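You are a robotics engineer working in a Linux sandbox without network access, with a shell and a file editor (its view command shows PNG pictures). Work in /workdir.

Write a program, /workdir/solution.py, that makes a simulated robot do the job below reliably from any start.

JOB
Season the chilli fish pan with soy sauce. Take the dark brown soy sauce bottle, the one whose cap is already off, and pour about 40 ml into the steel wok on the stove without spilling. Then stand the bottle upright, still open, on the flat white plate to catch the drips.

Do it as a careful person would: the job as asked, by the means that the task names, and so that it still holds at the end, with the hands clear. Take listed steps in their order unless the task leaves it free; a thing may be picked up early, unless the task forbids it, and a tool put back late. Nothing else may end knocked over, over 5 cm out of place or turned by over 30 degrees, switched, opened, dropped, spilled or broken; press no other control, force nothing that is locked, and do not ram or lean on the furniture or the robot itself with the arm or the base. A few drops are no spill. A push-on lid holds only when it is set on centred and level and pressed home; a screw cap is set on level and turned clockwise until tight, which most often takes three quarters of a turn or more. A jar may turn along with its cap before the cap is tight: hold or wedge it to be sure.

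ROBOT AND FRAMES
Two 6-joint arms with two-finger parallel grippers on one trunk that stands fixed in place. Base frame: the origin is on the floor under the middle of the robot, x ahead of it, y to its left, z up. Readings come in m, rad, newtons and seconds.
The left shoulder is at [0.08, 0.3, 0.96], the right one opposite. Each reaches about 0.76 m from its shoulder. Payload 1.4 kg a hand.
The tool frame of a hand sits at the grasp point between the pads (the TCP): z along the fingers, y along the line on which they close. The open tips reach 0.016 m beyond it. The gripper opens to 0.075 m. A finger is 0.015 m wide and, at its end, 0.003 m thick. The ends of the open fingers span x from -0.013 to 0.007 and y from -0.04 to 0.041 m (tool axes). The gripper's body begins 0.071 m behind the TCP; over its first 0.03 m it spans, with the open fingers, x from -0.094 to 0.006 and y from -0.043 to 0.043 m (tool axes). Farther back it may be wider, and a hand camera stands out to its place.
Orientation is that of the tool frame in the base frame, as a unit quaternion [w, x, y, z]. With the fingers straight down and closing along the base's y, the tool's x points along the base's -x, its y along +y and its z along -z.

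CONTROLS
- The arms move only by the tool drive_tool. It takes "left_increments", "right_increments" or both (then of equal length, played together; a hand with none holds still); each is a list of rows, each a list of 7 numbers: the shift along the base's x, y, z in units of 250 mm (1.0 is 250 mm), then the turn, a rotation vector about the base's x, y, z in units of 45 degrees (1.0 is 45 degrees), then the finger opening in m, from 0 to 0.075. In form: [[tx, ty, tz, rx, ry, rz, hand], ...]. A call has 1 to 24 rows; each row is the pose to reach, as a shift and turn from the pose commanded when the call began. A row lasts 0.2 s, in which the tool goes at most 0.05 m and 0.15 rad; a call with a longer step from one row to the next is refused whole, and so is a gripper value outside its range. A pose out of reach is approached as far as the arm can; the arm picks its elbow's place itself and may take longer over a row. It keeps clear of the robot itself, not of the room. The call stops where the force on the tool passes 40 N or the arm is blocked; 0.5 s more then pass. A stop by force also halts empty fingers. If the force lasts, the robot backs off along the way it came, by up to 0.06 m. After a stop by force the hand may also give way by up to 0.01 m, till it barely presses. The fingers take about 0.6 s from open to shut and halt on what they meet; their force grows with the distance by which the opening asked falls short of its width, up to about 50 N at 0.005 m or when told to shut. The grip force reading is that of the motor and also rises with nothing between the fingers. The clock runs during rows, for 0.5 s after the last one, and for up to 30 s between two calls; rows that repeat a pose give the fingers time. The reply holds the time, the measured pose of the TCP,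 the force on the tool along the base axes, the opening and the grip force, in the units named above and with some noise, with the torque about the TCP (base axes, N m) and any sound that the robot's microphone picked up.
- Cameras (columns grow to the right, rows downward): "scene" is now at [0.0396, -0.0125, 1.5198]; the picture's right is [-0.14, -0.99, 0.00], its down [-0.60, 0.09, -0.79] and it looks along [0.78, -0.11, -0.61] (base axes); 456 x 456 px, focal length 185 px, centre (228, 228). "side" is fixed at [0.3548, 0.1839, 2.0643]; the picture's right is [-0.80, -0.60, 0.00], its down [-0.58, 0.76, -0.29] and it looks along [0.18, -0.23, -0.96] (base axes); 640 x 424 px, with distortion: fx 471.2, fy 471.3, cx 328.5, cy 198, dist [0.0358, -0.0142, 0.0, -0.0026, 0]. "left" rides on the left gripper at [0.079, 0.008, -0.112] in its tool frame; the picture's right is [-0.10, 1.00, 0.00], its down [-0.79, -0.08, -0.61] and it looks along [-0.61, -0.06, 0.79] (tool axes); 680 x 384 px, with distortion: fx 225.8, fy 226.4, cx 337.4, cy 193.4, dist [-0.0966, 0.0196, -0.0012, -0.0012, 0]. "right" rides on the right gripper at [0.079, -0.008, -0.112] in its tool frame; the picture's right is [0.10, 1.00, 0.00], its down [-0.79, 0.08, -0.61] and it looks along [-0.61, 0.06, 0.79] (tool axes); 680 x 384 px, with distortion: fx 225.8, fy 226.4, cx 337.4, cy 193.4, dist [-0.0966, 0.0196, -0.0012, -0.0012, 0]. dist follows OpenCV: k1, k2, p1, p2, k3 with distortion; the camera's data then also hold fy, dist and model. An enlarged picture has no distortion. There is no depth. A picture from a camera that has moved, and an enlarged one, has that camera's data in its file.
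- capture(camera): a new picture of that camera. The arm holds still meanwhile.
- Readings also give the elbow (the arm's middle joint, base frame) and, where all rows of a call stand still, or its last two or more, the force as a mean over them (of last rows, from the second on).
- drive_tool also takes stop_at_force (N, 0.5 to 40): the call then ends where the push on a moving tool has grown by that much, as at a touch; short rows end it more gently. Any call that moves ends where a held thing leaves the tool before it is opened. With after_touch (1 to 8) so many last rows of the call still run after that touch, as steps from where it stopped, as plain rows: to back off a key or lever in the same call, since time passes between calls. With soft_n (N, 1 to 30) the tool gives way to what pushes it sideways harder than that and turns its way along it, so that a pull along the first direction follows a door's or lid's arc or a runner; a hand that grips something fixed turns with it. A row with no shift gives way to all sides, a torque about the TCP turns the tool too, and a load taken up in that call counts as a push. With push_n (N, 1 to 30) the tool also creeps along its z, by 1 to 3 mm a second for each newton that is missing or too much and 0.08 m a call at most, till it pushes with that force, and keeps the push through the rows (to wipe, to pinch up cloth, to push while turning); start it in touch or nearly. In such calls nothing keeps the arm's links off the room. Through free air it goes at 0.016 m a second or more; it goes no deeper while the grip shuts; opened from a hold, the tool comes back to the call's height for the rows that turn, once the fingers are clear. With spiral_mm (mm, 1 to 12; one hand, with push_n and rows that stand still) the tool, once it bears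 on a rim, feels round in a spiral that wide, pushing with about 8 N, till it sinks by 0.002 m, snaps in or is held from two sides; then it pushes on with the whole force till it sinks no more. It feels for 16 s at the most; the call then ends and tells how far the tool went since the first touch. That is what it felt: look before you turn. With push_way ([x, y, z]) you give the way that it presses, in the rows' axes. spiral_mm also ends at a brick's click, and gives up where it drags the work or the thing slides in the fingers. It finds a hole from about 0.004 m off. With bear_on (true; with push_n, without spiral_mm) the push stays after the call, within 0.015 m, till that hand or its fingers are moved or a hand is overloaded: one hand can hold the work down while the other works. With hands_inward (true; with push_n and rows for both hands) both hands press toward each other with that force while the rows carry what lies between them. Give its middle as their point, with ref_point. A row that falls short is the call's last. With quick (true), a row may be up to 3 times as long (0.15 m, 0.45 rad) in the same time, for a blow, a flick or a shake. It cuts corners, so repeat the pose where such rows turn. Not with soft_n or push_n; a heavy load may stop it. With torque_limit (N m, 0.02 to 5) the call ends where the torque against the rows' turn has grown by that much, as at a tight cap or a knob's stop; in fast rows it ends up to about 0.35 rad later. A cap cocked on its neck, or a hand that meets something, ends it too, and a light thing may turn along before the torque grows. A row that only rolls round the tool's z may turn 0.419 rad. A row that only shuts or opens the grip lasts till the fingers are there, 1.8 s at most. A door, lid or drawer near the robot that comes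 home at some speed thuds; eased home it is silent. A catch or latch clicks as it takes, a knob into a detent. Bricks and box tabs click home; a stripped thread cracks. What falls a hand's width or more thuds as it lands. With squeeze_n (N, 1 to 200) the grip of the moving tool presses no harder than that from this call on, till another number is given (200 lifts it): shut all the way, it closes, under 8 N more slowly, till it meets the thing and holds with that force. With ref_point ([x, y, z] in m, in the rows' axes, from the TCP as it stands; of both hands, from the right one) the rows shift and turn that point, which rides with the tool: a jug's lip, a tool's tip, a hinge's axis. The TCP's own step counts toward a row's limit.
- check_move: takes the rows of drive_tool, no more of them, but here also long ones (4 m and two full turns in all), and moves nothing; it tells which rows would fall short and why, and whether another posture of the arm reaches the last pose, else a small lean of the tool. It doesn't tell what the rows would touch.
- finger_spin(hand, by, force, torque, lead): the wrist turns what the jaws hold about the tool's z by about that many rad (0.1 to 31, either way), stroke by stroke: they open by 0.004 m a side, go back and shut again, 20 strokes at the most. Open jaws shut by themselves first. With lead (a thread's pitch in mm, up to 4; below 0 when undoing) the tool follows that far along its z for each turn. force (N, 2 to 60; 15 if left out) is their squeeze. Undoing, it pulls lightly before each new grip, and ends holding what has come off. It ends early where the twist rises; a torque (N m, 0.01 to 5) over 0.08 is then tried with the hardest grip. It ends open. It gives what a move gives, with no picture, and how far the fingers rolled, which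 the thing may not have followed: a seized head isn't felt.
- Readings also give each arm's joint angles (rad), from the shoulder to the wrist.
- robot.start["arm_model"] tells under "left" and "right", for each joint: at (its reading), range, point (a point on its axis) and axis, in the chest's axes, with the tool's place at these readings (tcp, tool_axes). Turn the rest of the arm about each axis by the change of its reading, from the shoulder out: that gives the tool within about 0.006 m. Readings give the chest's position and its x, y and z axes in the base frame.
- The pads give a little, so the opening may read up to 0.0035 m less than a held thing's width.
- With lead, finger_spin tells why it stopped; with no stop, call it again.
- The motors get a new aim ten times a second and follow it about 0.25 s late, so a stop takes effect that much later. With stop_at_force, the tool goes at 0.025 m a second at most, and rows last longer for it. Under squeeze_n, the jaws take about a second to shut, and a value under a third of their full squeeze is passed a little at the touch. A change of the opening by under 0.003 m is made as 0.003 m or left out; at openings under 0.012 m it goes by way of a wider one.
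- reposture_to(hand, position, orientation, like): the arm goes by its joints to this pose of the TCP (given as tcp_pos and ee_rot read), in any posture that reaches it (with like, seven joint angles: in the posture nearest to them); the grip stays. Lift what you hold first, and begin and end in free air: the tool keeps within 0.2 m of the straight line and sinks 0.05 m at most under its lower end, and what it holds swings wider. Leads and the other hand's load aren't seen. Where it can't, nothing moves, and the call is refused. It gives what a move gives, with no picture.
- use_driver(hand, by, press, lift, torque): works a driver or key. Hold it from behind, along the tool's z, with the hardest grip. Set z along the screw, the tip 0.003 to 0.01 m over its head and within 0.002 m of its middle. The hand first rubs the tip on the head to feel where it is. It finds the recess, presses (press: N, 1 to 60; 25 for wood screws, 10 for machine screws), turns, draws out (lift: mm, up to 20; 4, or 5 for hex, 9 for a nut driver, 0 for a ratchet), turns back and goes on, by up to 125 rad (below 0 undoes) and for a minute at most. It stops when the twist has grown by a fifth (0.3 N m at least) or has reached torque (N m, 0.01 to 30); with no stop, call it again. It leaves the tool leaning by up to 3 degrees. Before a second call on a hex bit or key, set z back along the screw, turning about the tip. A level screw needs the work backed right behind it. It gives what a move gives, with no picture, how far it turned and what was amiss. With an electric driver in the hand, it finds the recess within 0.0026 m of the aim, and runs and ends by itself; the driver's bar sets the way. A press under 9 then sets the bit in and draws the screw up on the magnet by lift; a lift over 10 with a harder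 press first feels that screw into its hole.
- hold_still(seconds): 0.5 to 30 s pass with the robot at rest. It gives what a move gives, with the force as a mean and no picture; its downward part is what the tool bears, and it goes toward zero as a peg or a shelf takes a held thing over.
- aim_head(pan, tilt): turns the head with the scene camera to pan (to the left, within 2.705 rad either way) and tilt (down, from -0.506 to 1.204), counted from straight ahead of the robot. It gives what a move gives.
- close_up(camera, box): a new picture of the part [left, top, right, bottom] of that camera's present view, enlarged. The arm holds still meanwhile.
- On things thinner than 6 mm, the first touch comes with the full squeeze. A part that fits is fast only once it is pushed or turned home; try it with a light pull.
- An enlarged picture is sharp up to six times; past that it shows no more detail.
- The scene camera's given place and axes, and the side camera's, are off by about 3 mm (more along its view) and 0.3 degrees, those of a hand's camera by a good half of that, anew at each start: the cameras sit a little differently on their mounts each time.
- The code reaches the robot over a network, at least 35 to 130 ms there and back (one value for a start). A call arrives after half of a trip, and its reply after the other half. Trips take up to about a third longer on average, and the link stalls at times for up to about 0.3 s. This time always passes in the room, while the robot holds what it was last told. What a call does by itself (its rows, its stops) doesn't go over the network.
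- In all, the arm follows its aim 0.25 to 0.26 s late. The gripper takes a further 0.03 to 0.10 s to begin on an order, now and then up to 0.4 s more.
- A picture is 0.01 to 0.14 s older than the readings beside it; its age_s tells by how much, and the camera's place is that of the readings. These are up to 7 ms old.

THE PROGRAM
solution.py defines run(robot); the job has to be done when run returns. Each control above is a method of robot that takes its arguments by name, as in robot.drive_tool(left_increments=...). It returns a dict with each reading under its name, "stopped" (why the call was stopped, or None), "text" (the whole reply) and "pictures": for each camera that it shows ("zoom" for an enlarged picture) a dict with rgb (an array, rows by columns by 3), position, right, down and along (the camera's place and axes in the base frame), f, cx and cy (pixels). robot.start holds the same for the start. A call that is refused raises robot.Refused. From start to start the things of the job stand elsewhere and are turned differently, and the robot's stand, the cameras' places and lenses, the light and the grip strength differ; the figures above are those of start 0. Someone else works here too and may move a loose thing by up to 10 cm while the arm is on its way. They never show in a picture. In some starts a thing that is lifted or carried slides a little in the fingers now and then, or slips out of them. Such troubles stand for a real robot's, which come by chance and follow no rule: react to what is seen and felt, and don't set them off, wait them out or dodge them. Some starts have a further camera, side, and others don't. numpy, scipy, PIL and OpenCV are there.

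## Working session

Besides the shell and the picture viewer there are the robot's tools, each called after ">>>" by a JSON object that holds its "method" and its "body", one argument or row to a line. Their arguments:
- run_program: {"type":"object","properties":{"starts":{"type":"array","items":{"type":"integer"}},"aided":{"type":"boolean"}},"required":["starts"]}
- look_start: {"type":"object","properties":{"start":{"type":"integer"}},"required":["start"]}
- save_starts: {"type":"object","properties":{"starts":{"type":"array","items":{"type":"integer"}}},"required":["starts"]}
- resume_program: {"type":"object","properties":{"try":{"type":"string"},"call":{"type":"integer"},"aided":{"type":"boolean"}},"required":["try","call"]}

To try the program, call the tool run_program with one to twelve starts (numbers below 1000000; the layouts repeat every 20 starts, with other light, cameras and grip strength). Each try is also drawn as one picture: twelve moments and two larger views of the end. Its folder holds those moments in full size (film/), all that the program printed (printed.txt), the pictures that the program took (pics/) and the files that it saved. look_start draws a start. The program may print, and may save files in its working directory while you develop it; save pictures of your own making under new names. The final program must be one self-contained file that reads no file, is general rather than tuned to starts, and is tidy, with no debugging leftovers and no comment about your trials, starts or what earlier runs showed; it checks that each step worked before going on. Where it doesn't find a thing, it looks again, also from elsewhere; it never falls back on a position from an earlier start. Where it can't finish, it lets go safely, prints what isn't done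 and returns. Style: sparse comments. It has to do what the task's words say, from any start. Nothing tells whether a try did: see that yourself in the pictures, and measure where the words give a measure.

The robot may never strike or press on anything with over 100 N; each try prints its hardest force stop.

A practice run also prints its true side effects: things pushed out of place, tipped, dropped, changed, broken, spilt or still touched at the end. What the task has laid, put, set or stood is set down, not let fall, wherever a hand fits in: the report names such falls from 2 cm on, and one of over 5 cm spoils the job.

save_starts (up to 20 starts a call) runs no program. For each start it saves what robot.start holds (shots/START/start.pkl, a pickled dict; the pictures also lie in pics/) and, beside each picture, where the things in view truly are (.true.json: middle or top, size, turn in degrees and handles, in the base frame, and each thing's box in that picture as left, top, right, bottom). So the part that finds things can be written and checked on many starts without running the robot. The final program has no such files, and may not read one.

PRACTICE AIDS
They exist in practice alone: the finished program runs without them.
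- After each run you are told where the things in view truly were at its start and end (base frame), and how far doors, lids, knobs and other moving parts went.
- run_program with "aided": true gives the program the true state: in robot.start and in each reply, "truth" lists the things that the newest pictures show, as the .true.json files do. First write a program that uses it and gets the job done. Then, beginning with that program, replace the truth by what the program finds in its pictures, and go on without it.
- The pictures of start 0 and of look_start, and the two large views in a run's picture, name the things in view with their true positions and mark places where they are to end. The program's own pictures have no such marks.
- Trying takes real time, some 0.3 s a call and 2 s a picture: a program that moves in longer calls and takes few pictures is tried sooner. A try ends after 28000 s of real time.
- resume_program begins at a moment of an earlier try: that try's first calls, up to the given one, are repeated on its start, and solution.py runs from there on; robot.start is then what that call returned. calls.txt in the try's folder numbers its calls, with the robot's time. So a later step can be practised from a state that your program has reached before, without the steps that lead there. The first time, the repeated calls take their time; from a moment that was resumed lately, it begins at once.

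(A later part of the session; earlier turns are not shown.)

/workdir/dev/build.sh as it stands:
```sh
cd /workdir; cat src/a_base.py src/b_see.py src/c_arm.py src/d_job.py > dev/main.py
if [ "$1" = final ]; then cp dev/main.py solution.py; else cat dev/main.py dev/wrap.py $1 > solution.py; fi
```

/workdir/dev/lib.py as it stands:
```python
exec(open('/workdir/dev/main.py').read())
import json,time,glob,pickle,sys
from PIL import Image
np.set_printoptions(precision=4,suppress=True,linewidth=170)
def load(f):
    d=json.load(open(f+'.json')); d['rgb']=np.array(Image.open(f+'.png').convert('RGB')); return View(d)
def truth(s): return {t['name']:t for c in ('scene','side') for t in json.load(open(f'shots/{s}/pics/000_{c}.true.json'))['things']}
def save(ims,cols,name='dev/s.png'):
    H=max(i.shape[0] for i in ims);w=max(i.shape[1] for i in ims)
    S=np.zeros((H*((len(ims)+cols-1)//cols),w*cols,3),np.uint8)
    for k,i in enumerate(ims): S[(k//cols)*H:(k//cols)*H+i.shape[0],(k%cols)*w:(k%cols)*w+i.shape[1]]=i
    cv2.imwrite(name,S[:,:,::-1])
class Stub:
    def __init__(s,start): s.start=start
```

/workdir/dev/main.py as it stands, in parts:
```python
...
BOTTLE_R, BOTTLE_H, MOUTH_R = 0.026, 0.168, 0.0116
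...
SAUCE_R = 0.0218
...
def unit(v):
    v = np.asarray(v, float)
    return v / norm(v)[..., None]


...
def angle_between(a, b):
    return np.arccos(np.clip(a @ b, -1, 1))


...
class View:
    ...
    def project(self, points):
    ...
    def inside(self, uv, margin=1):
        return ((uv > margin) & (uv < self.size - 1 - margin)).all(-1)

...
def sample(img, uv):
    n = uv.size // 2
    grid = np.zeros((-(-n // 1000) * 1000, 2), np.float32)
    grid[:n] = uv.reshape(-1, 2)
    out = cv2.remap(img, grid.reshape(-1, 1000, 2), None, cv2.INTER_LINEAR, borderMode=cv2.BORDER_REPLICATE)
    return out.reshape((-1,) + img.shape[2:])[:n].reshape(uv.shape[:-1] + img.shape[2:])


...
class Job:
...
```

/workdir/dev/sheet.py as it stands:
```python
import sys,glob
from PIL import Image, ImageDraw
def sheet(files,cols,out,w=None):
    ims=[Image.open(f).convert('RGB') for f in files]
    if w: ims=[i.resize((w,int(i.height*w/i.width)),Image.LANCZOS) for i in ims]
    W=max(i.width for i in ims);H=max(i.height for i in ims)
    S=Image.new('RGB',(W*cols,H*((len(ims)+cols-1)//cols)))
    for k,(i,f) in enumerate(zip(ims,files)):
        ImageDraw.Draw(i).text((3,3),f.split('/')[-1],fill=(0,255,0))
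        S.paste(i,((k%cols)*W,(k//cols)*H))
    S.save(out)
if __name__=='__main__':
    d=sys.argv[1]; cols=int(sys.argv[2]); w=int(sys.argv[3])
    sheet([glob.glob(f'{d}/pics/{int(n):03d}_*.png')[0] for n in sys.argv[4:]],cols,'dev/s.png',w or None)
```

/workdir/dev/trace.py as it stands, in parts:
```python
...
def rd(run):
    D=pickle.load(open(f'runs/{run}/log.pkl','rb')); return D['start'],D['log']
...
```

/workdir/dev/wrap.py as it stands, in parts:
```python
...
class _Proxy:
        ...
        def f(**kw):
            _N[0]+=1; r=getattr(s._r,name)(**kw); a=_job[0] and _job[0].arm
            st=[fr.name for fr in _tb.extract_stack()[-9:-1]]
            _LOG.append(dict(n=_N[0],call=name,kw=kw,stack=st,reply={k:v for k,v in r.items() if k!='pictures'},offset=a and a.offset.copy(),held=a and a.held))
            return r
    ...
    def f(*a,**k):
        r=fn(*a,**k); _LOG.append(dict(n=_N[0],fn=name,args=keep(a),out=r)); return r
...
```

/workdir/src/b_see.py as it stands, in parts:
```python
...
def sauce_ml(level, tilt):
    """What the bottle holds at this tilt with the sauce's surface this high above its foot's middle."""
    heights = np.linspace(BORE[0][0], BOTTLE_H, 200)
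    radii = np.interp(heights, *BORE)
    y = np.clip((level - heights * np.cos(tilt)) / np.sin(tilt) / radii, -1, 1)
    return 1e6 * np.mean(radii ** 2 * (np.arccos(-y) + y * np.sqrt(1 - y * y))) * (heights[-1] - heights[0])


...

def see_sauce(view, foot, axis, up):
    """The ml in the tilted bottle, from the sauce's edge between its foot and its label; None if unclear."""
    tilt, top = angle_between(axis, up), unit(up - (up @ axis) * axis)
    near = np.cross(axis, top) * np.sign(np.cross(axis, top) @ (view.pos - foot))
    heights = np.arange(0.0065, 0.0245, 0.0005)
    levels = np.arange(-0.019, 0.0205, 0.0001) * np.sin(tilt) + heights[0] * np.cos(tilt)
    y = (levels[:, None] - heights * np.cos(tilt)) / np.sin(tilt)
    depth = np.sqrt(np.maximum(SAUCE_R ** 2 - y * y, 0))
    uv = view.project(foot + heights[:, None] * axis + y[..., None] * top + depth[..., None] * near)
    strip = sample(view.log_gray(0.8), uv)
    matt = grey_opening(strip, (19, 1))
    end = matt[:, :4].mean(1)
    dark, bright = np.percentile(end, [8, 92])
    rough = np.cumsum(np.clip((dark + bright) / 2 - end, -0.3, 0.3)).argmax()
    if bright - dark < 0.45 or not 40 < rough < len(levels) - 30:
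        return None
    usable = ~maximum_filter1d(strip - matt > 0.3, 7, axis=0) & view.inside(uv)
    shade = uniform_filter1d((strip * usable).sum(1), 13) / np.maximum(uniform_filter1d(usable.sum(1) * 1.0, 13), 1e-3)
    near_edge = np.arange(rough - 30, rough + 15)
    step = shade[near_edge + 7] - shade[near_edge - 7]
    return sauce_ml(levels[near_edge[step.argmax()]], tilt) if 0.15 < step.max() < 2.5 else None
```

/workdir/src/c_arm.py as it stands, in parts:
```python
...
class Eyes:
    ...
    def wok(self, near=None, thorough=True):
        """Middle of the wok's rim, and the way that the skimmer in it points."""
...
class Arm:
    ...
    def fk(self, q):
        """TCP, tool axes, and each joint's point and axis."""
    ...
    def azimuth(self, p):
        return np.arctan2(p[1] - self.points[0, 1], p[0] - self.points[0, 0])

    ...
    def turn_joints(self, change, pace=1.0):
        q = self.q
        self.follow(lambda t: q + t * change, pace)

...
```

```bash
cd /workdir && python dev/trace.py 005_start1 26 130 | grep -v drive | head -60; ls runs/005_start1/pics/*zoom.png | tr '\n' ' '; python dev/sheet.py runs/005_start1 4 400 33 38 42 47 51 56 60 65 69 74 78 84
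```

```text
   26 true-est [ 2. -1. -2.] tilt 71 70.3
  29 t31.1 tilt 70.3 (71) ml None run
30 t32.2 pour.tilt_to.turn_joints n2 d[0 1 2] p[ 659  107 1194] foot z1170.1 tilt 72.2 Fz-3.6 g49.2 
  33 t33.6 tilt 72.3 (73) ml None run
34 t34.7 pour.tilt_to.turn_joints n2 d[0 1 2] p[ 659  108 1197] foot z1176.1 tilt 74.6 Fz-1.3 g49.2 
  37 t36.1 tilt 74.5 (75) ml None run
38 t37.2 pour.tilt_to.turn_joints n2 d[0 1 2] p[ 660  110 1199] foot z1181.2 tilt 77.0 Fz0.3 g49.2 
  41 t38.6 tilt 77.1 (78) ml None run
42 t39.7 pour.tilt_to.turn_joints n2 d[0 0 2] p[ 659  108 1201] foot z1186.4 tilt 79.5 Fz1.5 g49.2 
  45 t41.1 tilt 79.5 (80) ml None run
46 t42.3 pour.tilt_to.turn_joints n2 d[0 0 2] p[ 660  108 1198] foot z1186.8 tilt 81.7 Fz-1.2 g49.2 
  49 t43.6 tilt 81.7 (82) ml None run
50 t44.9 pour.tilt_to.turn_joints n2 d[0 0 2] p[ 660  107 1201] foot z1192.6 tilt 84.0 Fz3.4 g49.2 
  53 t46.2 tilt 84.2 (85) ml 124.1 run
  57 t49.6 tilt 77.8 (78) ml 117.2 pour
  61 t52.3 tilt 79.1 (80) ml None pour
  65 t55.1 tilt 80.3 (81) ml 116.0 pour
  69 t57.8 tilt 81.4 (82) ml 120.7 pour
  74 t61.3 tilt 84.0 (84) ml 119.4 pour
  78 t63.8 tilt 84.6 (85) ml 109.7 pour
  81 t65.2 tilt 84.6 (85) ml 108.2 pour
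  85 t67.7 tilt 85.7 (86) ml 104.3 pour
  89 t70.2 tilt 86.2 (87) ml 96.4 pour
  92 t71.6 tilt 86.2 (87) ml 93.7 pour
  96 t74.2 tilt 87.2 (88) ml 90.4 pour
  99 t75.7 tilt 87.2 (88) ml 83.9 pour
  102 t77.0 tilt 87.2 (88) ml 82.8 pour
  105 t78.4 tilt 87.2 (88) ml 81.4 pour
  108 t79.8 tilt 87.2 (88) ml 80.8 pour
  112 t82.1 tilt 87.6 (88) ml 78.1 pour
  116 t85.2 tilt 84.5 (85) ml 79.1 pour
  120 t88.0 tilt 83.3 (84) ml 77.5 pour
  124 t90.7 tilt 81.9 (83) ml 79.4 pour
   125 true-est [ 2. -1. -2.] tilt 83 81.9
126 t96.6 stand_on_plate.hover n24 d[-47 140 -51] p[ 611  247 1150] foot z1077.7 tilt 18.1 Fz-0.9 g48.8 
127 t99.3 stand_on_plate.hover n10 d[-28  22 -25] p[ 583  271 1126] foot z1050.3 tilt 1.9 Fz-0.6 g48.8 
   128 true-est [ 1. -3. -2.] tilt 3 1.9
   129 fit_disc [array([0.581, 0.27 , 0.929]), np.float64(0.967)]
130 t101.7 <module>.stand_on_plate.line n8 d[  1  -1 -99] p[ 579  269 1033] foot z957.0 tilt 0.7 Fz0.8 g48.8 
offset [ 0.1 -0.2  0.7  0.1  0.3 -1.7]
runs/005_start1/pics/002_zoom.png runs/005_start1/pics/004_zoom.png runs/005_start1/pics/006_zoom.png runs/005_start1/pics/010_zoom.png runs/005_start1/pics/012_zoom.png runs/005_start1/pics/029_zoom.png runs/005_start1/pics/033_zoom.png runs/005_start1/pics/038_zoom.png runs/005_start1/pics/042_zoom.png runs/005_start1/pics/047_zoom.png runs/005_start1/pics/051_zoom.png runs/005_start1/pics/056_zoom.png runs/005_start1/pics/060_zoom.png runs/005_start1/pics/065_zoom.png runs/005_start1/pics/069_zoom.png runs/005_start1/pics/074_zoom.png runs/005_start1/pics/078_zoom.png runs/005_start1/pics/084_zoom.png runs/005_start1/pics/088_zoom.png runs/005_start1/pics/092_zoom.png runs/005_start1/pics/096_zoom.png runs/005_start1/pics/101_zoom.png runs/005_start1/pics/104_zoom.png runs/005_start1/pics/108_zoom.png runs/005_start1/pics/112_zoom.png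 runs/005_start1/pics/115_zoom.png runs/005_start1/pics/118_zoom.png runs/005_start1/pics/121_zoom.png runs/005_start1/pics/126_zoom.png runs/005_start1/pics/130_zoom.png runs/005_start1/pics/135_zoom.png runs/005_start1/pics/139_zoom.png runs/005_start1/pics/145_zoom.png runs/005_start1/pics/148_zoom.png runs/005_start1/pics/164_zoom.png runs/005_start1/pics/165_zoom.png 
```

View /workdir/dev/s.png

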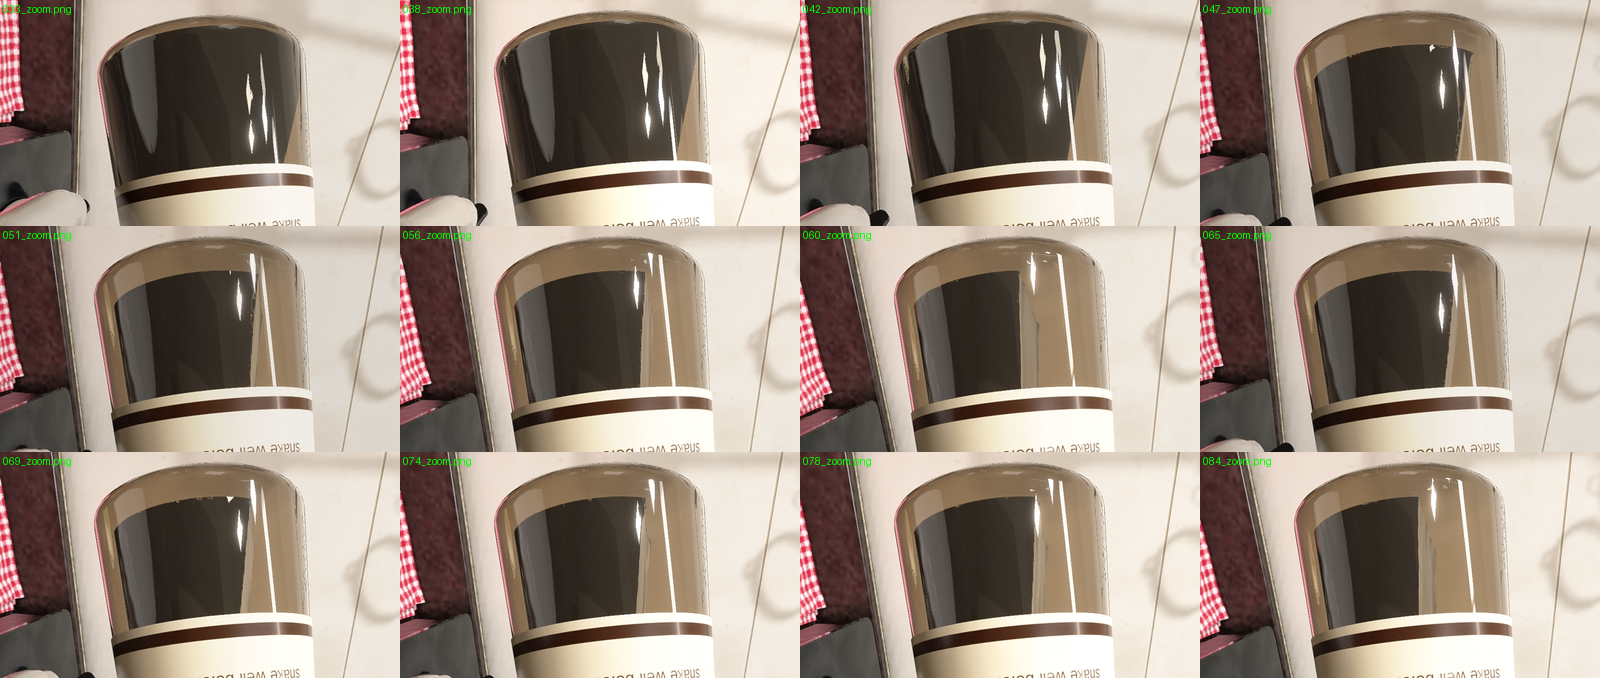

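```bash
cd /workdir && cat > dev/gset.py <<'E'
exec(open('dev/trace.py').read().split("if __name__")[0])
def gauges(run):
    st,L=rd(run); files=sorted(glob.glob(f'runs/{run}/pics/*_zoom.png')); k=-1; out=[]
    for e in L:
        if e.get('call')=='close_up': k+=1; last=e
        elif e.get('fn')=='see_sauce' and k<len(files):
            (f,a,up),pos,axes=e['args']; v=load(files[k][:-4]); v.pos,v.axes=pos,axes
            out.append(dict(n=e['n'],view=v,args=(f,a,up),ml=e['out'],who=last['stack'][-3:],file=files[k]))
    return out
def strip_of(g,heights=np.arange(0.0,0.028,0.0001),ys=np.arange(-0.0215,0.0215,0.0001),R=0.0218):
    view=g['view']; foot,axis,up=g['args']
    tilt, top = angle_between(axis, up), unit(up - (up @ axis) * axis)
    near = np.cross(axis, top) * np.sign(np.cross(axis, top) @ (view.pos - foot))
    y=ys[:,None]+0*heights
    depth=np.sqrt(np.maximum(R**2-y*y,0))
    uv=view.project(foot+heights[:,None]*axis+y[...,None]*top+depth[...,None]*near)
    return sample(view.img,uv)
E
cat > dev/t7.py <<'E'
exec(open('dev/gset.py').read())
ims=[]
for run,idx in (('005_start1',[0,2,3,5,6,8,12,20]),('005_start7',[0,1,2,4,6,8,12,17])):
    G=gauges(run); print(len(G))
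    for i in idx:
        g=G[i]; s=np.ascontiguousarray(strip_of(g)[::-1].clip(0,255).astype(np.uint8))[:,:]
        for h in (0.0045,0.0065,0.0245): s[::6,int(h*1e4)]=(0,255,0)
        cv2.putText(s,'%d %.0f %s'%(g['n'],np.degrees(angle_between(*g['args'][1:])),g['ml'] and round(g['ml'])),(5,420),0,0.6,(255,255,0),1)
        ims.append(cv2.resize(s,None,fx=0.7,fy=0.9))
save(ims,8)
E
python dev/t7.py
```

```text
26
24
```

View /workdir/dev/s.png

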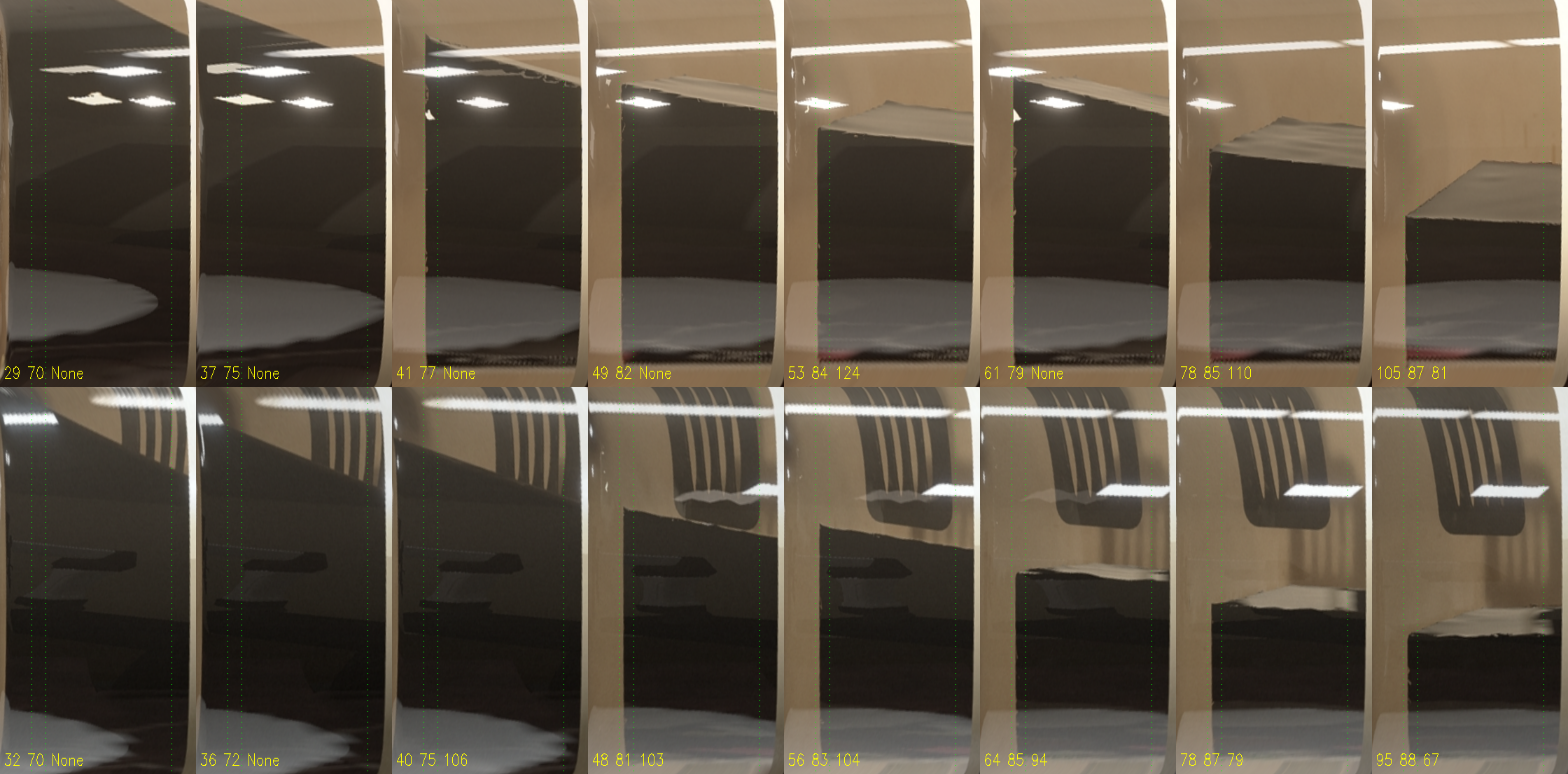

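```bash
cd /workdir && python - <<'E'
s=open('src/b_see.py').read()
i=s.index('def see_sauce')
s=s[:i]+'''def see_sauce(view, foot, axis, up):
    """The ml in the tilted bottle, from the sauce's edge between its foot and its label; None if unclear."""
    tilt, top = angle_between(axis, up), unit(up - (up @ axis) * axis)
    near = np.cross(axis, top) * np.sign(np.cross(axis, top) @ (view.pos - foot))
    heights = np.arange(0.006, 0.0255, 0.0005)
    levels = np.arange(-0.0205, 0.0205, 0.0001) * np.sin(tilt) + heights.mean() * np.cos(tilt)
    y = (levels[:, None] - heights * np.cos(tilt)) / np.sin(tilt)
    depth = np.sqrt(np.maximum(SAUCE_R ** 2 - y * y, 0))
    uv = view.project(foot + heights[:, None] * axis + y[..., None] * top + depth[..., None] * near)
    strip = sample(cv2.GaussianBlur(view.img, (0, 0), 0.8), uv)
    light, warmth = np.log(strip[..., 0] + 8), strip[..., 0] - strip[..., 2]
    matt = grey_opening(light, (17, 1))
    usable = ~maximum_filter1d((light - matt > 0.3) & (strip.min(-1) > 190), 5, axis=0) & view.inside(uv) & (depth > 0.006)
    # Empty glass is warm brown and sauce is dark; a grey reflection counts for neither.
    glass = warmth > np.percentile(warmth, [10, 95]) @ [0.4, 0.6]
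    sauce = ~glass & (matt < np.percentile(matt, [10, 95]).mean())
    side = np.cumsum(((sauce * 1.0 - glass) * usable).mean(1))
    both = usable[8:] & usable[:-8]
    step = (np.clip(light[8:] - light[:-8], -0.3, 1.2) * both).sum(1) / np.maximum(both.sum(1), 15)
    step = gaussian_filter1d(step, 2)
    rough = (step + side[4:-4] / 60).argmax()
    if step[rough] < 0.25 or not 8 < rough < len(step) - 9:
        return None
    edge = rough - 8 + step[rough - 8:rough + 9].argmax()
    return sauce_ml(levels[edge + 4], tilt)

'''
open('src/b_see.py','w').write(s)
E
sh dev/build.sh; cat > dev/t8.py <<'E'
exec(open('dev/gset.py').read())
for run in sys.argv[1:]:
    print(run)
    print(' | '.join('%d %.1f %s>%s'%(g['n'],np.degrees(angle_between(*g['args'][1:])),g['ml'] and round(g['ml'],1),(lambda x:x and round(x,1))(see_sauce(g['view'],*g['args']))) for g in gauges(run)))
E
python dev/t8.py 005_start1 005_start7; python - <<'E'
import json
print([t for t in json.load(open('/workdir/shots/1/pics/000_scene.true.json'))['things'] if 'soy' in t['name'] or 'wok' in t['name']])
E
cat runs/005_start1/printed.txt
```

```text
005_start1
29 70.3 None>None | 33 72.3 None>None | 37 74.5 None>134.4 | 41 77.1 None>134.1 | 45 79.5 None>134.0 | 49 81.7 None>135.3 | 53 84.2 124.1>124.1 | 57 77.8 117.2>120.3 | 61 79.1 None>121.9 | 65 80.3 116.0>122.2 | 69 81.4 120.7>121.7 | 74 84.0 119.4>119.1 | 78 84.6 109.7>109.3 | 81 84.6 108.2>107.9 | 85 85.7 104.3>104.2 | 89 86.2 96.4>96.4 | 92 86.2 93.7>93.7 | 96 87.2 90.4>90.1 | 99 87.2 83.9>83.6 | 102 87.2 82.8>82.4 | 105 87.2 81.4>81.7 | 108 87.2 80.8>81.1 | 112 87.6 78.1>78.0 | 116 84.5 79.1>79.0 | 120 83.3 77.5>77.3 | 124 81.9 79.4>79.2
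005_start7
32 70.0 None>107.3 | 36 72.3 None>106.2 | 40 74.6 105.8>105.7 | 44 78.5 103.8>102.9 | 48 80.6 103.3>103.3 | 52 81.6 103.5>104.3 | 56 82.5 104.2>104.1 | 61 85.4 96.3>95.8 | 64 85.4 94.4>93.9 | 68 86.3 87.3>87.2 | 71 86.3 85.4>85.3 | 75 86.9 81.3>81.2 | 78 86.9 79.4>80.0 | 82 87.7 75.3>75.1 | 85 87.7 72.8>72.6 | 88 87.7 71.0>71.4 | 91 87.7 70.3>70.8 | 95 88.0 67.3>67.3 | 98 88.1 66.8>66.8 | 102 88.4 65.7>65.4 | 105 88.4 62.7>63.0 | 109 86.4 62.6>62.4 | 113 84.3 63.7>63.7 | 117 83.7 63.7>63.7
[{'name': 'soy sauce bottle', 'centre': [0.424, 0.162, 0.994], 'size': [0.051, 0.051, 0.168], 'yaw': 2.0, 'tilt': 0, 'foot_top_z': [0.91, 1.078], 'box': [173, 260, 195, 309]}]
Poured 38 of 117 ml.
Done: the bottle stands open on the plate.
```

```bash
cd /workdir && cat > dev/x_spill.py <<'E'
_row=Job.reach_over_wok
def _r(s):
    roll=_row(s); a=s.arm
    sgn=np.sign(a.azimuth(a.fk(a.q)[0])-a.azimuth(s.wok.centre))*a.axes[0,2]
    a.turn_joints(sgn*0.33*np.eye(6)[0],0.5)
    return roll
Job.reach_over_wok=_r
E
sh dev/build.sh dev/x_spill.py
```

```text
(no output)
```

>>> {"method": "run_program", "body": {
  "starts": [1],
  "aided": true
}}

```text
start 1: the program ran to its end; ended at 111 s after 132 calls; force stops 0; side effects: spilled 40 ml or g; something was spilt; picture: runs/006_start1/film.png
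truly, at the start (base frame, m): soy sauce bottle middle [0.424, 0.162, 0.994], turned 2.0 degrees; steel kadai middle [0.672, -0.06, 1.076], turned -89.0 degrees; serving plate middle [0.584, 0.268, 0.92], turned 168.0 degrees; back right burner knob middle [0.522, -0.338, 0.954], turned to 0.0 degrees (shut 0.0, open 170.0); back left burner knob middle [0.522, -0.205, 0.954], turned to 0.0 degrees (shut 0.0, open 170.0); front right burner knob middle [0.522, -0.471, 0.954], turned to 0.0 degrees (shut 0.0, open 170.0); bottle cap middle [0.5, 0.5, 0.918], turned -90.0 degrees; front left burner knob middle [0.522, -0.072, 0.954], turned to 0.0 degrees (shut 0.0, open 170.0); tablespoon middle [0.48, 0.7, 0.919], turned -90.0 degrees; igniter button middle [0.54, -0.007, 0.951], slid to -0.0 (shut 0.0, open 0.006); pan support middle [0.667, -0.375, 1.012], turned -41.0 degrees; small burner head middle [0.667, -0.375, 1.008], turned -40.0 degrees; top drawer unit drawer middle [0.562, 0.435, 0.779], slid to 0.0 (shut 0.0, open 0.475); steel skimmer middle [0.608, -0.115, 1.103], turned -142.0 degrees
truly, at the end (base frame, m): soy sauce bottle middle [0.583, 0.269, 1.0], turned 19.0 degrees; steel kadai middle [0.672, -0.06, 1.076], turned -89.0 degrees; serving plate middle [0.584, 0.268, 0.92], turned 168.0 degrees; back right burner knob middle [0.522, -0.338, 0.954], turned to 0.0 degrees (shut 0.0, open 170.0); back left burner knob middle [0.522, -0.205, 0.954], turned to 0.0 degrees (shut 0.0, open 170.0); front right burner knob middle [0.522, -0.471, 0.954], turned to 0.0 degrees (shut 0.0, open 170.0); front left burner knob middle [0.522, -0.072, 0.954], turned to 0.0 degrees (shut 0.0, open 170.0); igniter button middle [0.54, -0.007, 0.951],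 slid to -0.0 (shut 0.0, open 0.006); bottle cap middle [0.5, 0.5, 0.918], turned -90.0 degrees; pan support middle [0.667, -0.375, 1.012], turned -41.0 degrees; small burner head middle [0.667, -0.375, 1.008], turned -40.0 degrees; steel skimmer middle [0.608, -0.115, 1.103], turned -142.0 degrees
truly, parts that move: back right burner knob turns from 0 (shut) to 170 (open) degrees: 0 at the start, 0 to 0 on the way, 0 at the end; back left burner knob turns from 0 (shut) to 170 (open) degrees: 0 at the start, 0 to 0 on the way, 0 at the end; front right burner knob turns from 0 (shut) to 170 (open) degrees: 0 at the start, 0 to 0 on the way, 0 at the end; front left burner knob turns from 0 (shut) to 170 (open) degrees: 0 at the start, 0 to 0 on the way, 0 at the end; igniter button slides from 0 (shut) to 6 (open) mm: -0 at the start, -0 to -0 on the way, -0 at the end; top drawer unit drawer slides from 0 (shut) to 475 (open) mm: 0 at the start, 0 to 0 on the way, 0 at the end
Poured 43 of 135 ml.
Done: the bottle stands open on the plate.
```

```bash
cd /workdir && python dev/trace.py 006_start1 26 130 | grep ' ml '
```

```text
  30 t35.7 tilt 70.4 (70) ml None run
  34 t38.2 tilt 72.2 (72) ml None run
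  38 t40.8 tilt 74.5 (75) ml 139.9 run
  42 t43.5 tilt 75.7 (76) ml 134.3 pour
  46 t46.4 tilt 77.6 (78) ml 136.0 pour
  50 t49.1 tilt 78.7 (79) ml 134.4 pour
  54 t51.9 tilt 80.0 (80) ml 135.1 pour
  59 t55.4 tilt 82.3 (82) ml 135.0 pour
  63 t58.0 tilt 83.0 (83) ml 136.0 pour
  67 t60.5 tilt 83.7 (84) ml 129.1 pour
  70 t61.9 tilt 83.7 (84) ml 129.8 pour
  74 t64.4 tilt 84.5 (85) ml 120.4 pour
  77 t65.7 tilt 84.5 (85) ml 117.7 pour
  81 t68.3 tilt 85.4 (85) ml 112.3 pour
  84 t69.7 tilt 85.4 (85) ml 109.6 pour
  88 t72.2 tilt 86.0 (86) ml 103.8 pour
  91 t73.6 tilt 86.0 (86) ml 101.1 pour
  94 t75.0 tilt 86.0 (86) ml 100.5 pour
  98 t77.3 tilt 86.9 (87) ml 94.7 pour
  102 t80.5 tilt 83.1 (83) ml 92.3 pour
  106 t83.3 tilt 81.9 (82) ml 91.1 pour
  110 t86.0 tilt 80.5 (81) ml 92.1 pour
```

>>> {"method": "run_program", "body": {
  "starts": [3,7,10,14],
  "aided": true
}}

```text
start 3: the program ran to its end; ended at 158 s after 214 calls; force stops 0; side effects: spilled 6 ml or g; something was spilt; picture: runs/007_start3/film.png
truly, at the start (base frame, m): soy sauce bottle middle [0.386, 0.211, 0.994], turned 86.0 degrees; steel kadai middle [0.672, -0.06, 1.076], turned -89.0 degrees; serving plate middle [0.6, 0.2, 0.92], turned -90.0 degrees; back right burner knob middle [0.522, -0.338, 0.954], turned to 0.0 degrees (shut 0.0, open 170.0); back left burner knob middle [0.522, -0.205, 0.954], turned to 0.0 degrees (shut 0.0, open 170.0); front right burner knob middle [0.522, -0.471, 0.954], turned to 0.0 degrees (shut 0.0, open 170.0); bottle cap middle [0.5, 0.5, 0.918], turned -90.0 degrees; front left burner knob middle [0.522, -0.072, 0.954], turned to 0.0 degrees (shut 0.0, open 170.0); tablespoon middle [0.48, 0.7, 0.919], turned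 -90.0 degrees; igniter button middle [0.54, -0.007, 0.951], slid to -0.0 (shut 0.0, open 0.006); pan support middle [0.667, -0.375, 1.012], turned -41.0 degrees; small burner head middle [0.667, -0.375, 1.008], turned -40.0 degrees; top drawer unit drawer middle [0.562, 0.435, 0.779], slid to 0.0 (shut 0.0, open 0.475); steel skimmer middle [0.608, -0.115, 1.103], turned -142.0 degrees
truly, at the end (base frame, m): soy sauce bottle middle [0.597, 0.198, 1.0], turned 90.0 degrees; steel kadai middle [0.672, -0.06, 1.076], turned -89.0 degrees; serving plate middle [0.6, 0.2, 0.92], turned -90.0 degrees; back right burner knob middle [0.522, -0.338, 0.954], turned to 0.0 degrees (shut 0.0, open 170.0); back left burner knob middle [0.522, -0.205, 0.954], turned to 0.0 degrees (shut 0.0, open 170.0); front right burner knob middle [0.522, -0.471, 0.954], turned to 0.0 degrees (shut 0.0, open 170.0); front left burner knob middle [0.522, -0.072, 0.954], turned to 0.0 degrees (shut 0.0, open 170.0); pan support middle [0.667, -0.375, 1.012], turned -41.0 degrees; small burner head middle [0.667, -0.375, 1.008], turned -40.0 degrees; bottle cap middle [0.5, 0.5, 0.918], turned -90.0 degrees; steel skimmer middle [0.608, -0.115, 1.103], turned -142.0 degrees
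truly, parts that move: back right burner knob turns from 0 (shut) to 170 (open) degrees: 0 at the start, 0 to 0 on the way, 0 at the end; back left burner knob turns from 0 (shut) to 170 (open) degrees: 0 at the start, 0 to 0 on the way, 0 at the end; front right burner knob turns from 0 (shut) to 170 (open) degrees: 0 at the start, 0 to 0 on the way, 0 at the end; front left burner knob turns from 0 (shut) to 170 (open) degrees: 0 at the start, 0 to 0 on the way, 0 at the end; igniter button slides from 0 (shut) to 6 (open) mm: -0 at the start, -0 to -0 on the way, -0 at the end; top drawer unit drawer slides from 0 (shut) to 475 (open) mm: 0 at the start, 0 to 0 on the way, 0 at the end
Poured 47 of 142 ml.
Not done: I can't find the plate. Poured 47 of 40 ml; the bottle is on the plate.

start 7: the program ran to its end; ended at 119 s after 134 calls; force stops 0; side effects: spilled 35 ml or g; something was spilt; picture: runs/007_start7/film.png
truly, at the start (base frame, m): soy sauce bottle middle [0.562, -0.039, 0.994], turned 101.0 degrees; steel kadai middle [0.468, -0.482, 1.076], turned -134.0 degrees; serving plate middle [0.624, -0.214, 0.92], turned 140.0 degrees; front left burner knob middle [0.354, -0.385, 0.954], turned to 0.0 degrees (shut 0.0, open 170.0); igniter button middle [0.413, -0.352, 0.951], slid to -0.0 (shut 0.0, open 0.006); back left burner knob middle [0.259, -0.479, 0.954], turned to 0.0 degrees (shut 0.0, open 170.0); steel skimmer middle [0.383, -0.476, 1.103], turned 173.0 degrees; large burner head middle [0.468, -0.482, 1.008], turned -60.0 degrees; pan support middle [0.468, -0.482, 1.012], turned -88.0 degrees; back right burner knob middle [0.165, -0.573, 0.954], turned to 0.0 degrees (shut 0.0, open 170.0); small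 burner head middle [0.242, -0.702, 1.008], turned -85.0 degrees; pan support middle [0.242, -0.702, 1.012], turned -86.0 degrees; gas stove middle [0.455, -0.683, 0.958], turned -135.0 degrees; chopped garlic bowl middle [0.707, -0.361, 0.929], turned -135.0 degrees; front right burner knob middle [0.071, -0.667, 0.954], turned to 0.0 degrees (shut 0.0, open 170.0)
truly, at the end (base frame, m): soy sauce bottle middle [0.634, -0.211, 1.0], turned 70.0 degrees; steel kadai middle [0.468, -0.482, 1.076], turned -134.0 degrees; serving plate middle [0.624, -0.214, 0.92], turned 140.0 degrees; front left burner knob middle [0.354, -0.385, 0.954], turned to 0.0 degrees (shut 0.0, open 170.0); steel skimmer middle [0.383, -0.476, 1.103], turned 173.0 degrees; back left burner knob middle [0.259, -0.479, 0.954], turned to 0.0 degrees (shut 0.0, open 170.0); pan support middle [0.468, -0.482, 1.012], turned -88.0 degrees; back right burner knob middle [0.165, -0.573, 0.954], turned to 0.0 degrees (shut 0.0, open 170.0)
truly, parts that move: front left burner knob turns from 0 (shut) to 170 (open) degrees: 0 at the start, 0 to 0 on the way, 0 at the end; igniter button slides from 0 (shut) to 6 (open) mm: -0 at the start, -0 to -0 on the way, -0 at the end; back left burner knob turns from 0 (shut) to 170 (open) degrees: 0 at the start, 0 to 0 on the way, 0 at the end; back right burner knob turns from 0 (shut) to 170 (open) degrees: 0 at the start, 0 to 0 on the way, 0 at the end; front right burner knob turns from 0 (shut) to 170 (open) degrees: 0 at the start, 0 to 0 on the way, 0 at the end; top drawer unit drawer slides from 0 (shut) to 475 (open) mm: 0 at the start, 0 to 0 on the way, 0 at the end; second drawer unit drawer slides from 0 (shut) to 475 (open) mm: 0 at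 the start, 0 to 0 on the way, 0 at the end
Poured 41 of 106 ml.
Done: the bottle stands open on the plate.

start 10: the program ran to its end; ended at 106 s after 134 calls; force stops 0; side effects: spilled 38 ml or g; something was spilt; picture: runs/007_start10/film.png
truly, at the start (base frame, m): soy sauce bottle middle [0.349, 0.224, 0.994], turned -70.0 degrees; steel kadai middle [0.672, -0.06, 1.076], turned -89.0 degrees; serving plate middle [0.581, 0.273, 0.92], turned -164.0 degrees; back right burner knob middle [0.522, -0.338, 0.954], turned to 0.0 degrees (shut 0.0, open 170.0); back left burner knob middle [0.522, -0.205, 0.954], turned to 0.0 degrees (shut 0.0, open 170.0); front right burner knob middle [0.522, -0.471, 0.954], turned to 0.0 degrees (shut 0.0, open 170.0); bottle cap middle [0.5, 0.5, 0.918], turned -90.0 degrees; front left burner knob middle [0.522, -0.072, 0.954], turned to 0.0 degrees (shut 0.0, open 170.0); tablespoon middle [0.48, 0.7, 0.919], turned -90.0 degrees; pan support middle [0.667, -0.375, 1.012], turned -41.0 degrees; small burner head middle [0.667, -0.375, 1.008], turned -40.0 degrees; top drawer unit drawer middle [0.562, 0.435, 0.779], slid to 0.0 (shut 0.0, open 0.475); steel skimmer middle [0.608, -0.115, 1.103], turned -142.0 degrees
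truly, at the end (base frame, m): soy sauce bottle middle [0.579, 0.276, 1.0], turned -58.0 degrees; steel kadai middle [0.672, -0.06, 1.076], turned -89.0 degrees; serving plate middle [0.581, 0.273, 0.92], turned -164.0 degrees; back right burner knob middle [0.522, -0.338, 0.954], turned to 0.0 degrees (shut 0.0, open 170.0); back left burner knob middle [0.522, -0.205, 0.954], turned to 0.0 degrees (shut 0.0, open 170.0); front right burner knob middle [0.522, -0.471, 0.954], turned to 0.0 degrees (shut 0.0, open 170.0); front left burner knob middle [0.522, -0.072, 0.954], turned to 0.0 degrees (shut 0.0, open 170.0); bottle cap middle [0.5, 0.5, 0.918], turned -90.0 degrees; pan support middle [0.667, -0.375, 1.012], turned -41.0 degrees; small burner head middle [0.667, -0.375, 1.008], turned -40.0 degrees; steel skimmer middle [0.608, -0.115, 1.103], turned -142.0 degrees
truly, parts that move: back right burner knob turns from 0 (shut) to 170 (open) degrees: 0 at the start, 0 to 0 on the way, 0 at the end; back left burner knob turns from 0 (shut) to 170 (open) degrees: 0 at the start, 0 to 0 on the way, 0 at the end; front right burner knob turns from 0 (shut) to 170 (open) degrees: 0 at the start, 0 to 0 on the way, 0 at the end; front left burner knob turns from 0 (shut) to 170 (open) degrees: 0 at the start, 0 to 0 on the way, 0 at the end; top drawer unit drawer slides from 0 (shut) to 475 (open) mm: 0 at the start, 0 to 0 on the way, 0 at the end; igniter button slides from 0 (shut) to 6 (open) mm: -0 at the start, -0 to -0 on the way, -0 at the end
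Poured 42 of 139 ml.
Done: the bottle stands open on the plate.

start 14: the program ran to its end; ended at 117 s after 152 calls; force stops 0; side effects: spilled 39 ml or g; something was spilt; picture: runs/007_start14/film.png
truly, at the start (base frame, m): soy sauce bottle middle [0.415, 0.263, 0.994], turned 61.0 degrees; steel kadai middle [0.672, -0.06, 1.076], turned -89.0 degrees; serving plate middle [0.591, 0.291, 0.92], turned -86.0 degrees; back right burner knob middle [0.522, -0.338, 0.954], turned to 0.0 degrees (shut 0.0, open 170.0); back left burner knob middle [0.522, -0.205, 0.954], turned to 0.0 degrees (shut 0.0, open 170.0); front right burner knob middle [0.522, -0.471, 0.954], turned to 0.0 degrees (shut 0.0, open 170.0); bottle cap middle [0.5, 0.5, 0.918], turned -90.0 degrees; front left burner knob middle [0.522, -0.072, 0.954], turned to 0.0 degrees (shut 0.0, open 170.0); tablespoon middle [0.48, 0.7, 0.919], turned -90.0 degrees; igniter button middle [0.54, -0.007, 0.951], slid to -0.0 (shut 0.0, open 0.006); pan support middle [0.667, -0.375, 1.012], turned -41.0 degrees; small burner head middle [0.667, -0.375, 1.008], turned -40.0 degrees; top drawer unit drawer middle [0.562, 0.435, 0.779], slid to 0.0 (shut 0.0, open 0.475); steel skimmer middle [0.608, -0.115, 1.103], turned -142.0 degrees
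truly, at the end (base frame, m): soy sauce bottle middle [0.593, 0.289, 1.0], turned 66.0 degrees; steel kadai middle [0.672, -0.06, 1.076], turned -89.0 degrees; serving plate middle [0.591, 0.291, 0.92], turned -86.0 degrees; back right burner knob middle [0.522, -0.338, 0.954], turned to 0.0 degrees (shut 0.0, open 170.0); back left burner knob middle [0.522, -0.205, 0.954], turned to 0.0 degrees (shut 0.0, open 170.0); front right burner knob middle [0.522, -0.471, 0.954], turned to 0.0 degrees (shut 0.0, open 170.0); front left burner knob middle [0.522, -0.072, 0.954], turned to 0.0 degrees (shut 0.0, open 170.0); bottle cap middle [0.5, 0.5, 0.918], turned -90.0 degrees; pan support middle [0.667, -0.375, 1.012], turned -41.0 degrees; small burner head middle [0.667, -0.375, 1.008], turned -40.0 degrees; steel skimmer middle [0.608, -0.115, 1.103], turned -142.0 degrees
truly, parts that move: back right burner knob turns from 0 (shut) to 170 (open) degrees: 0 at the start, 0 to 0 on the way, 0 at the end; back left burner knob turns from 0 (shut) to 170 (open) degrees: 0 at the start, 0 to 0 on the way, 0 at the end; front right burner knob turns from 0 (shut) to 170 (open) degrees: 0 at the start, 0 to 0 on the way, 0 at the end; front left burner knob turns from 0 (shut) to 170 (open) degrees: 0 at the start, 0 to 0 on the way, 0 at the end; igniter button slides from 0 (shut) to 6 (open) mm: -0 at the start, -0 to -0 on the way, -0 at the end; top drawer unit drawer slides from 0 (shut) to 475 (open) mm: 0 at the start, 0 to 0 on the way, 0 at the end
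Poured 42 of 127 ml.
Done: the bottle stands open on the plate.
```

```bash
cd /workdir && cat > dev/t9.py <<'E'
exec(open('dev/trace.py').read().split("if __name__")[0])
def levels(run):
    st,L=rd(run); pre=[];post=[];seen=False
    for e in L:
        if e.get('call'): last=e
        if e.get('fn')=='see_sauce':
            if 'trickle' in last['stack']: seen=True; post=[]
            if e['out'] and 'gauge_below_brim' in last['stack']:
                t=angle_between(*e['args'][0][1:]); l=brentq(lambda l:sauce_ml(l,t)-e['out'],-0.05,0.2)
                (post if seen else pre).append((l,t,e['out']))
    return pre,post
R={'006_start1':40,'007_start7':35,'007_start10':38,'007_start14':39}
D={r:levels(r) for r in R}
for r in R: print(r,[(round(np.degrees(t),1),round(m,1)) for l,t,m in D[r][0]],[(round(np.degrees(t),1),round(m,1)) for l,t,m in D[r][1]])
B0=BORE
for r0,h0 in ((0.0247,0.002),(0.0235,0.002),(0.023,0.003),(0.0225,0.0035),(0.0218,0.0045)):
    BORE=([h0]+B0[0][1:],list(np.array(B0[1][:5])*r0/0.0247)+[MOUTH_R]*2)
    out=[]
    for r in R:
        a,b=([sauce_ml(l,t) for l,t,_ in x] for x in D[r]); out.append('%.1f(%.1f)-%.1f(%.1f)=%.1f vs %d'%(np.median(a),np.std(a),np.median(b),np.std(b),np.median(a)-np.median(b),R[r]))
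    print(r0,out)
E
python dev/t9.py; python dev/trace.py 007_start3 26 140 | grep ' ml '
```

```text
006_start1 [(np.float64(75.7), np.float64(134.3)), (np.float64(77.6), np.float64(136.0)), (np.float64(78.7), np.float64(134.4)), (np.float64(80.0), np.float64(135.1))] [(np.float64(83.1), np.float64(92.3)), (np.float64(81.9), np.float64(91.1)), (np.float64(80.5), np.float64(92.1))]
007_start7 [(np.float64(77.4), np.float64(104.1)), (np.float64(80.5), np.float64(105.6)), (np.float64(81.5), np.float64(107.2)), (np.float64(82.3), np.float64(106.2))] [(np.float64(85.8), np.float64(63.5)), (np.float64(84.6), np.float64(65.4)), (np.float64(83.2), np.float64(64.9))]
007_start10 [(np.float64(76.4), np.float64(139.4)), (np.float64(76.8), np.float64(138.9)), (np.float64(78.1), np.float64(138.9)), (np.float64(79.4), np.float64(139.8))] [(np.float64(82.9), np.float64(97.6)), (np.float64(81.1), np.float64(95.9)), (np.float64(80.5), np.float64(98.9))]
007_start14 [(np.float64(76.4), np.float64(126.6)), (np.float64(78.5), np.float64(127.1)), (np.float64(79.5), np.float64(128.3)), (np.float64(80.4), np.float64(127.7))] [(np.float64(84.4), np.float64(86.4)), (np.float64(82.4), np.float64(84.8)), (np.float64(81.3), np.float64(85.4))]
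0.0247 ['134.7(0.7)-92.1(0.5)=42.6 vs 40', '105.9(1.1)-64.9(0.8)=41.0 vs 35', '139.2(0.4)-97.6(1.2)=41.6 vs 38', '127.4(0.6)-85.4(0.6)=42.0 vs 39']
0.0235 ['122.8(0.6)-82.6(0.5)=40.2 vs 40', '95.5(1.0)-56.8(0.8)=38.7 vs 35', '126.9(0.4)-87.6(1.2)=39.3 vs 38', '115.8(0.6)-76.2(0.6)=39.6 vs 39']
0.023 ['116.5(0.6)-77.6(0.5)=38.9 vs 40', '90.1(1.0)-52.9(0.8)=37.3 vs 35', '120.4(0.4)-82.5(1.1)=37.9 vs 38', '109.8(0.6)-71.5(0.6)=38.3 vs 39']
0.0225 ['111.1(0.6)-73.4(0.5)=37.7 vs 40', '85.5(1.0)-49.4(0.8)=36.1 vs 35', '114.9(0.4)-78.2(1.1)=36.7 vs 38', '104.6(0.6)-67.5(0.5)=37.1 vs 39']
0.0218 ['103.4(0.6)-67.4(0.4)=36.0 vs 40', '79.0(1.0)-44.7(0.7)=34.4 vs 35', '106.9(0.4)-72.0(1.0)=34.9 vs 38', '97.2(0.6)-61.8(0.5)=35.4 vs 39']
  32 t36.5 tilt 70.7 (70) ml None run
  36 t39.3 tilt 72.5 (72) ml None run
  40 t42.0 tilt 74.9 (75) ml None run
  44 t44.8 tilt 77.2 (77) ml 139.7 run
  48 t47.9 tilt 76.3 (76) ml 141.7 pour
  52 t50.7 tilt 76.7 (76) ml 142.1 pour
  56 t53.6 tilt 77.9 (78) ml 140.4 pour
  60 t56.8 tilt 79.3 (79) ml 142.1 pour
  65 t60.6 tilt 81.6 (81) ml 143.7 pour
  69 t63.4 tilt 82.7 (82) ml 143.5 pour
  73 t66.1 tilt 83.0 (83) ml 142.0 pour
  77 t68.8 tilt 84.2 (84) ml 139.3 pour
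  81 t71.6 tilt 84.8 (85) ml 128.9 pour
  84 t73.0 tilt 84.8 (85) ml 126.8 pour
  88 t75.7 tilt 85.4 (85) ml 121.0 pour
  91 t77.2 tilt 85.4 (85) ml 119.7 pour
  95 t79.9 tilt 86.3 (86) ml 114.5 pour
  98 t81.3 tilt 86.3 (86) ml 107.7 pour
  101 t82.8 tilt 86.3 (86) ml 108.4 pour
  105 t85.3 tilt 86.7 (86) ml 104.8 pour
  108 t86.7 tilt 86.7 (86) ml 103.5 pour
  111 t88.2 tilt 86.7 (86) ml 102.8 pour
  114 t89.6 tilt 86.8 (86) ml 102.9 pour
  118 t92.1 tilt 87.2 (87) ml 102.7 pour
  122 t94.6 tilt 87.6 (87) ml 99.5 pour
  126 t98.1 tilt 83.4 (83) ml 94.3 pour
  130 t101.1 tilt 81.3 (81) ml 96.3 pour
  134 t104.1 tilt 80.4 (80) ml 95.0 pour
```

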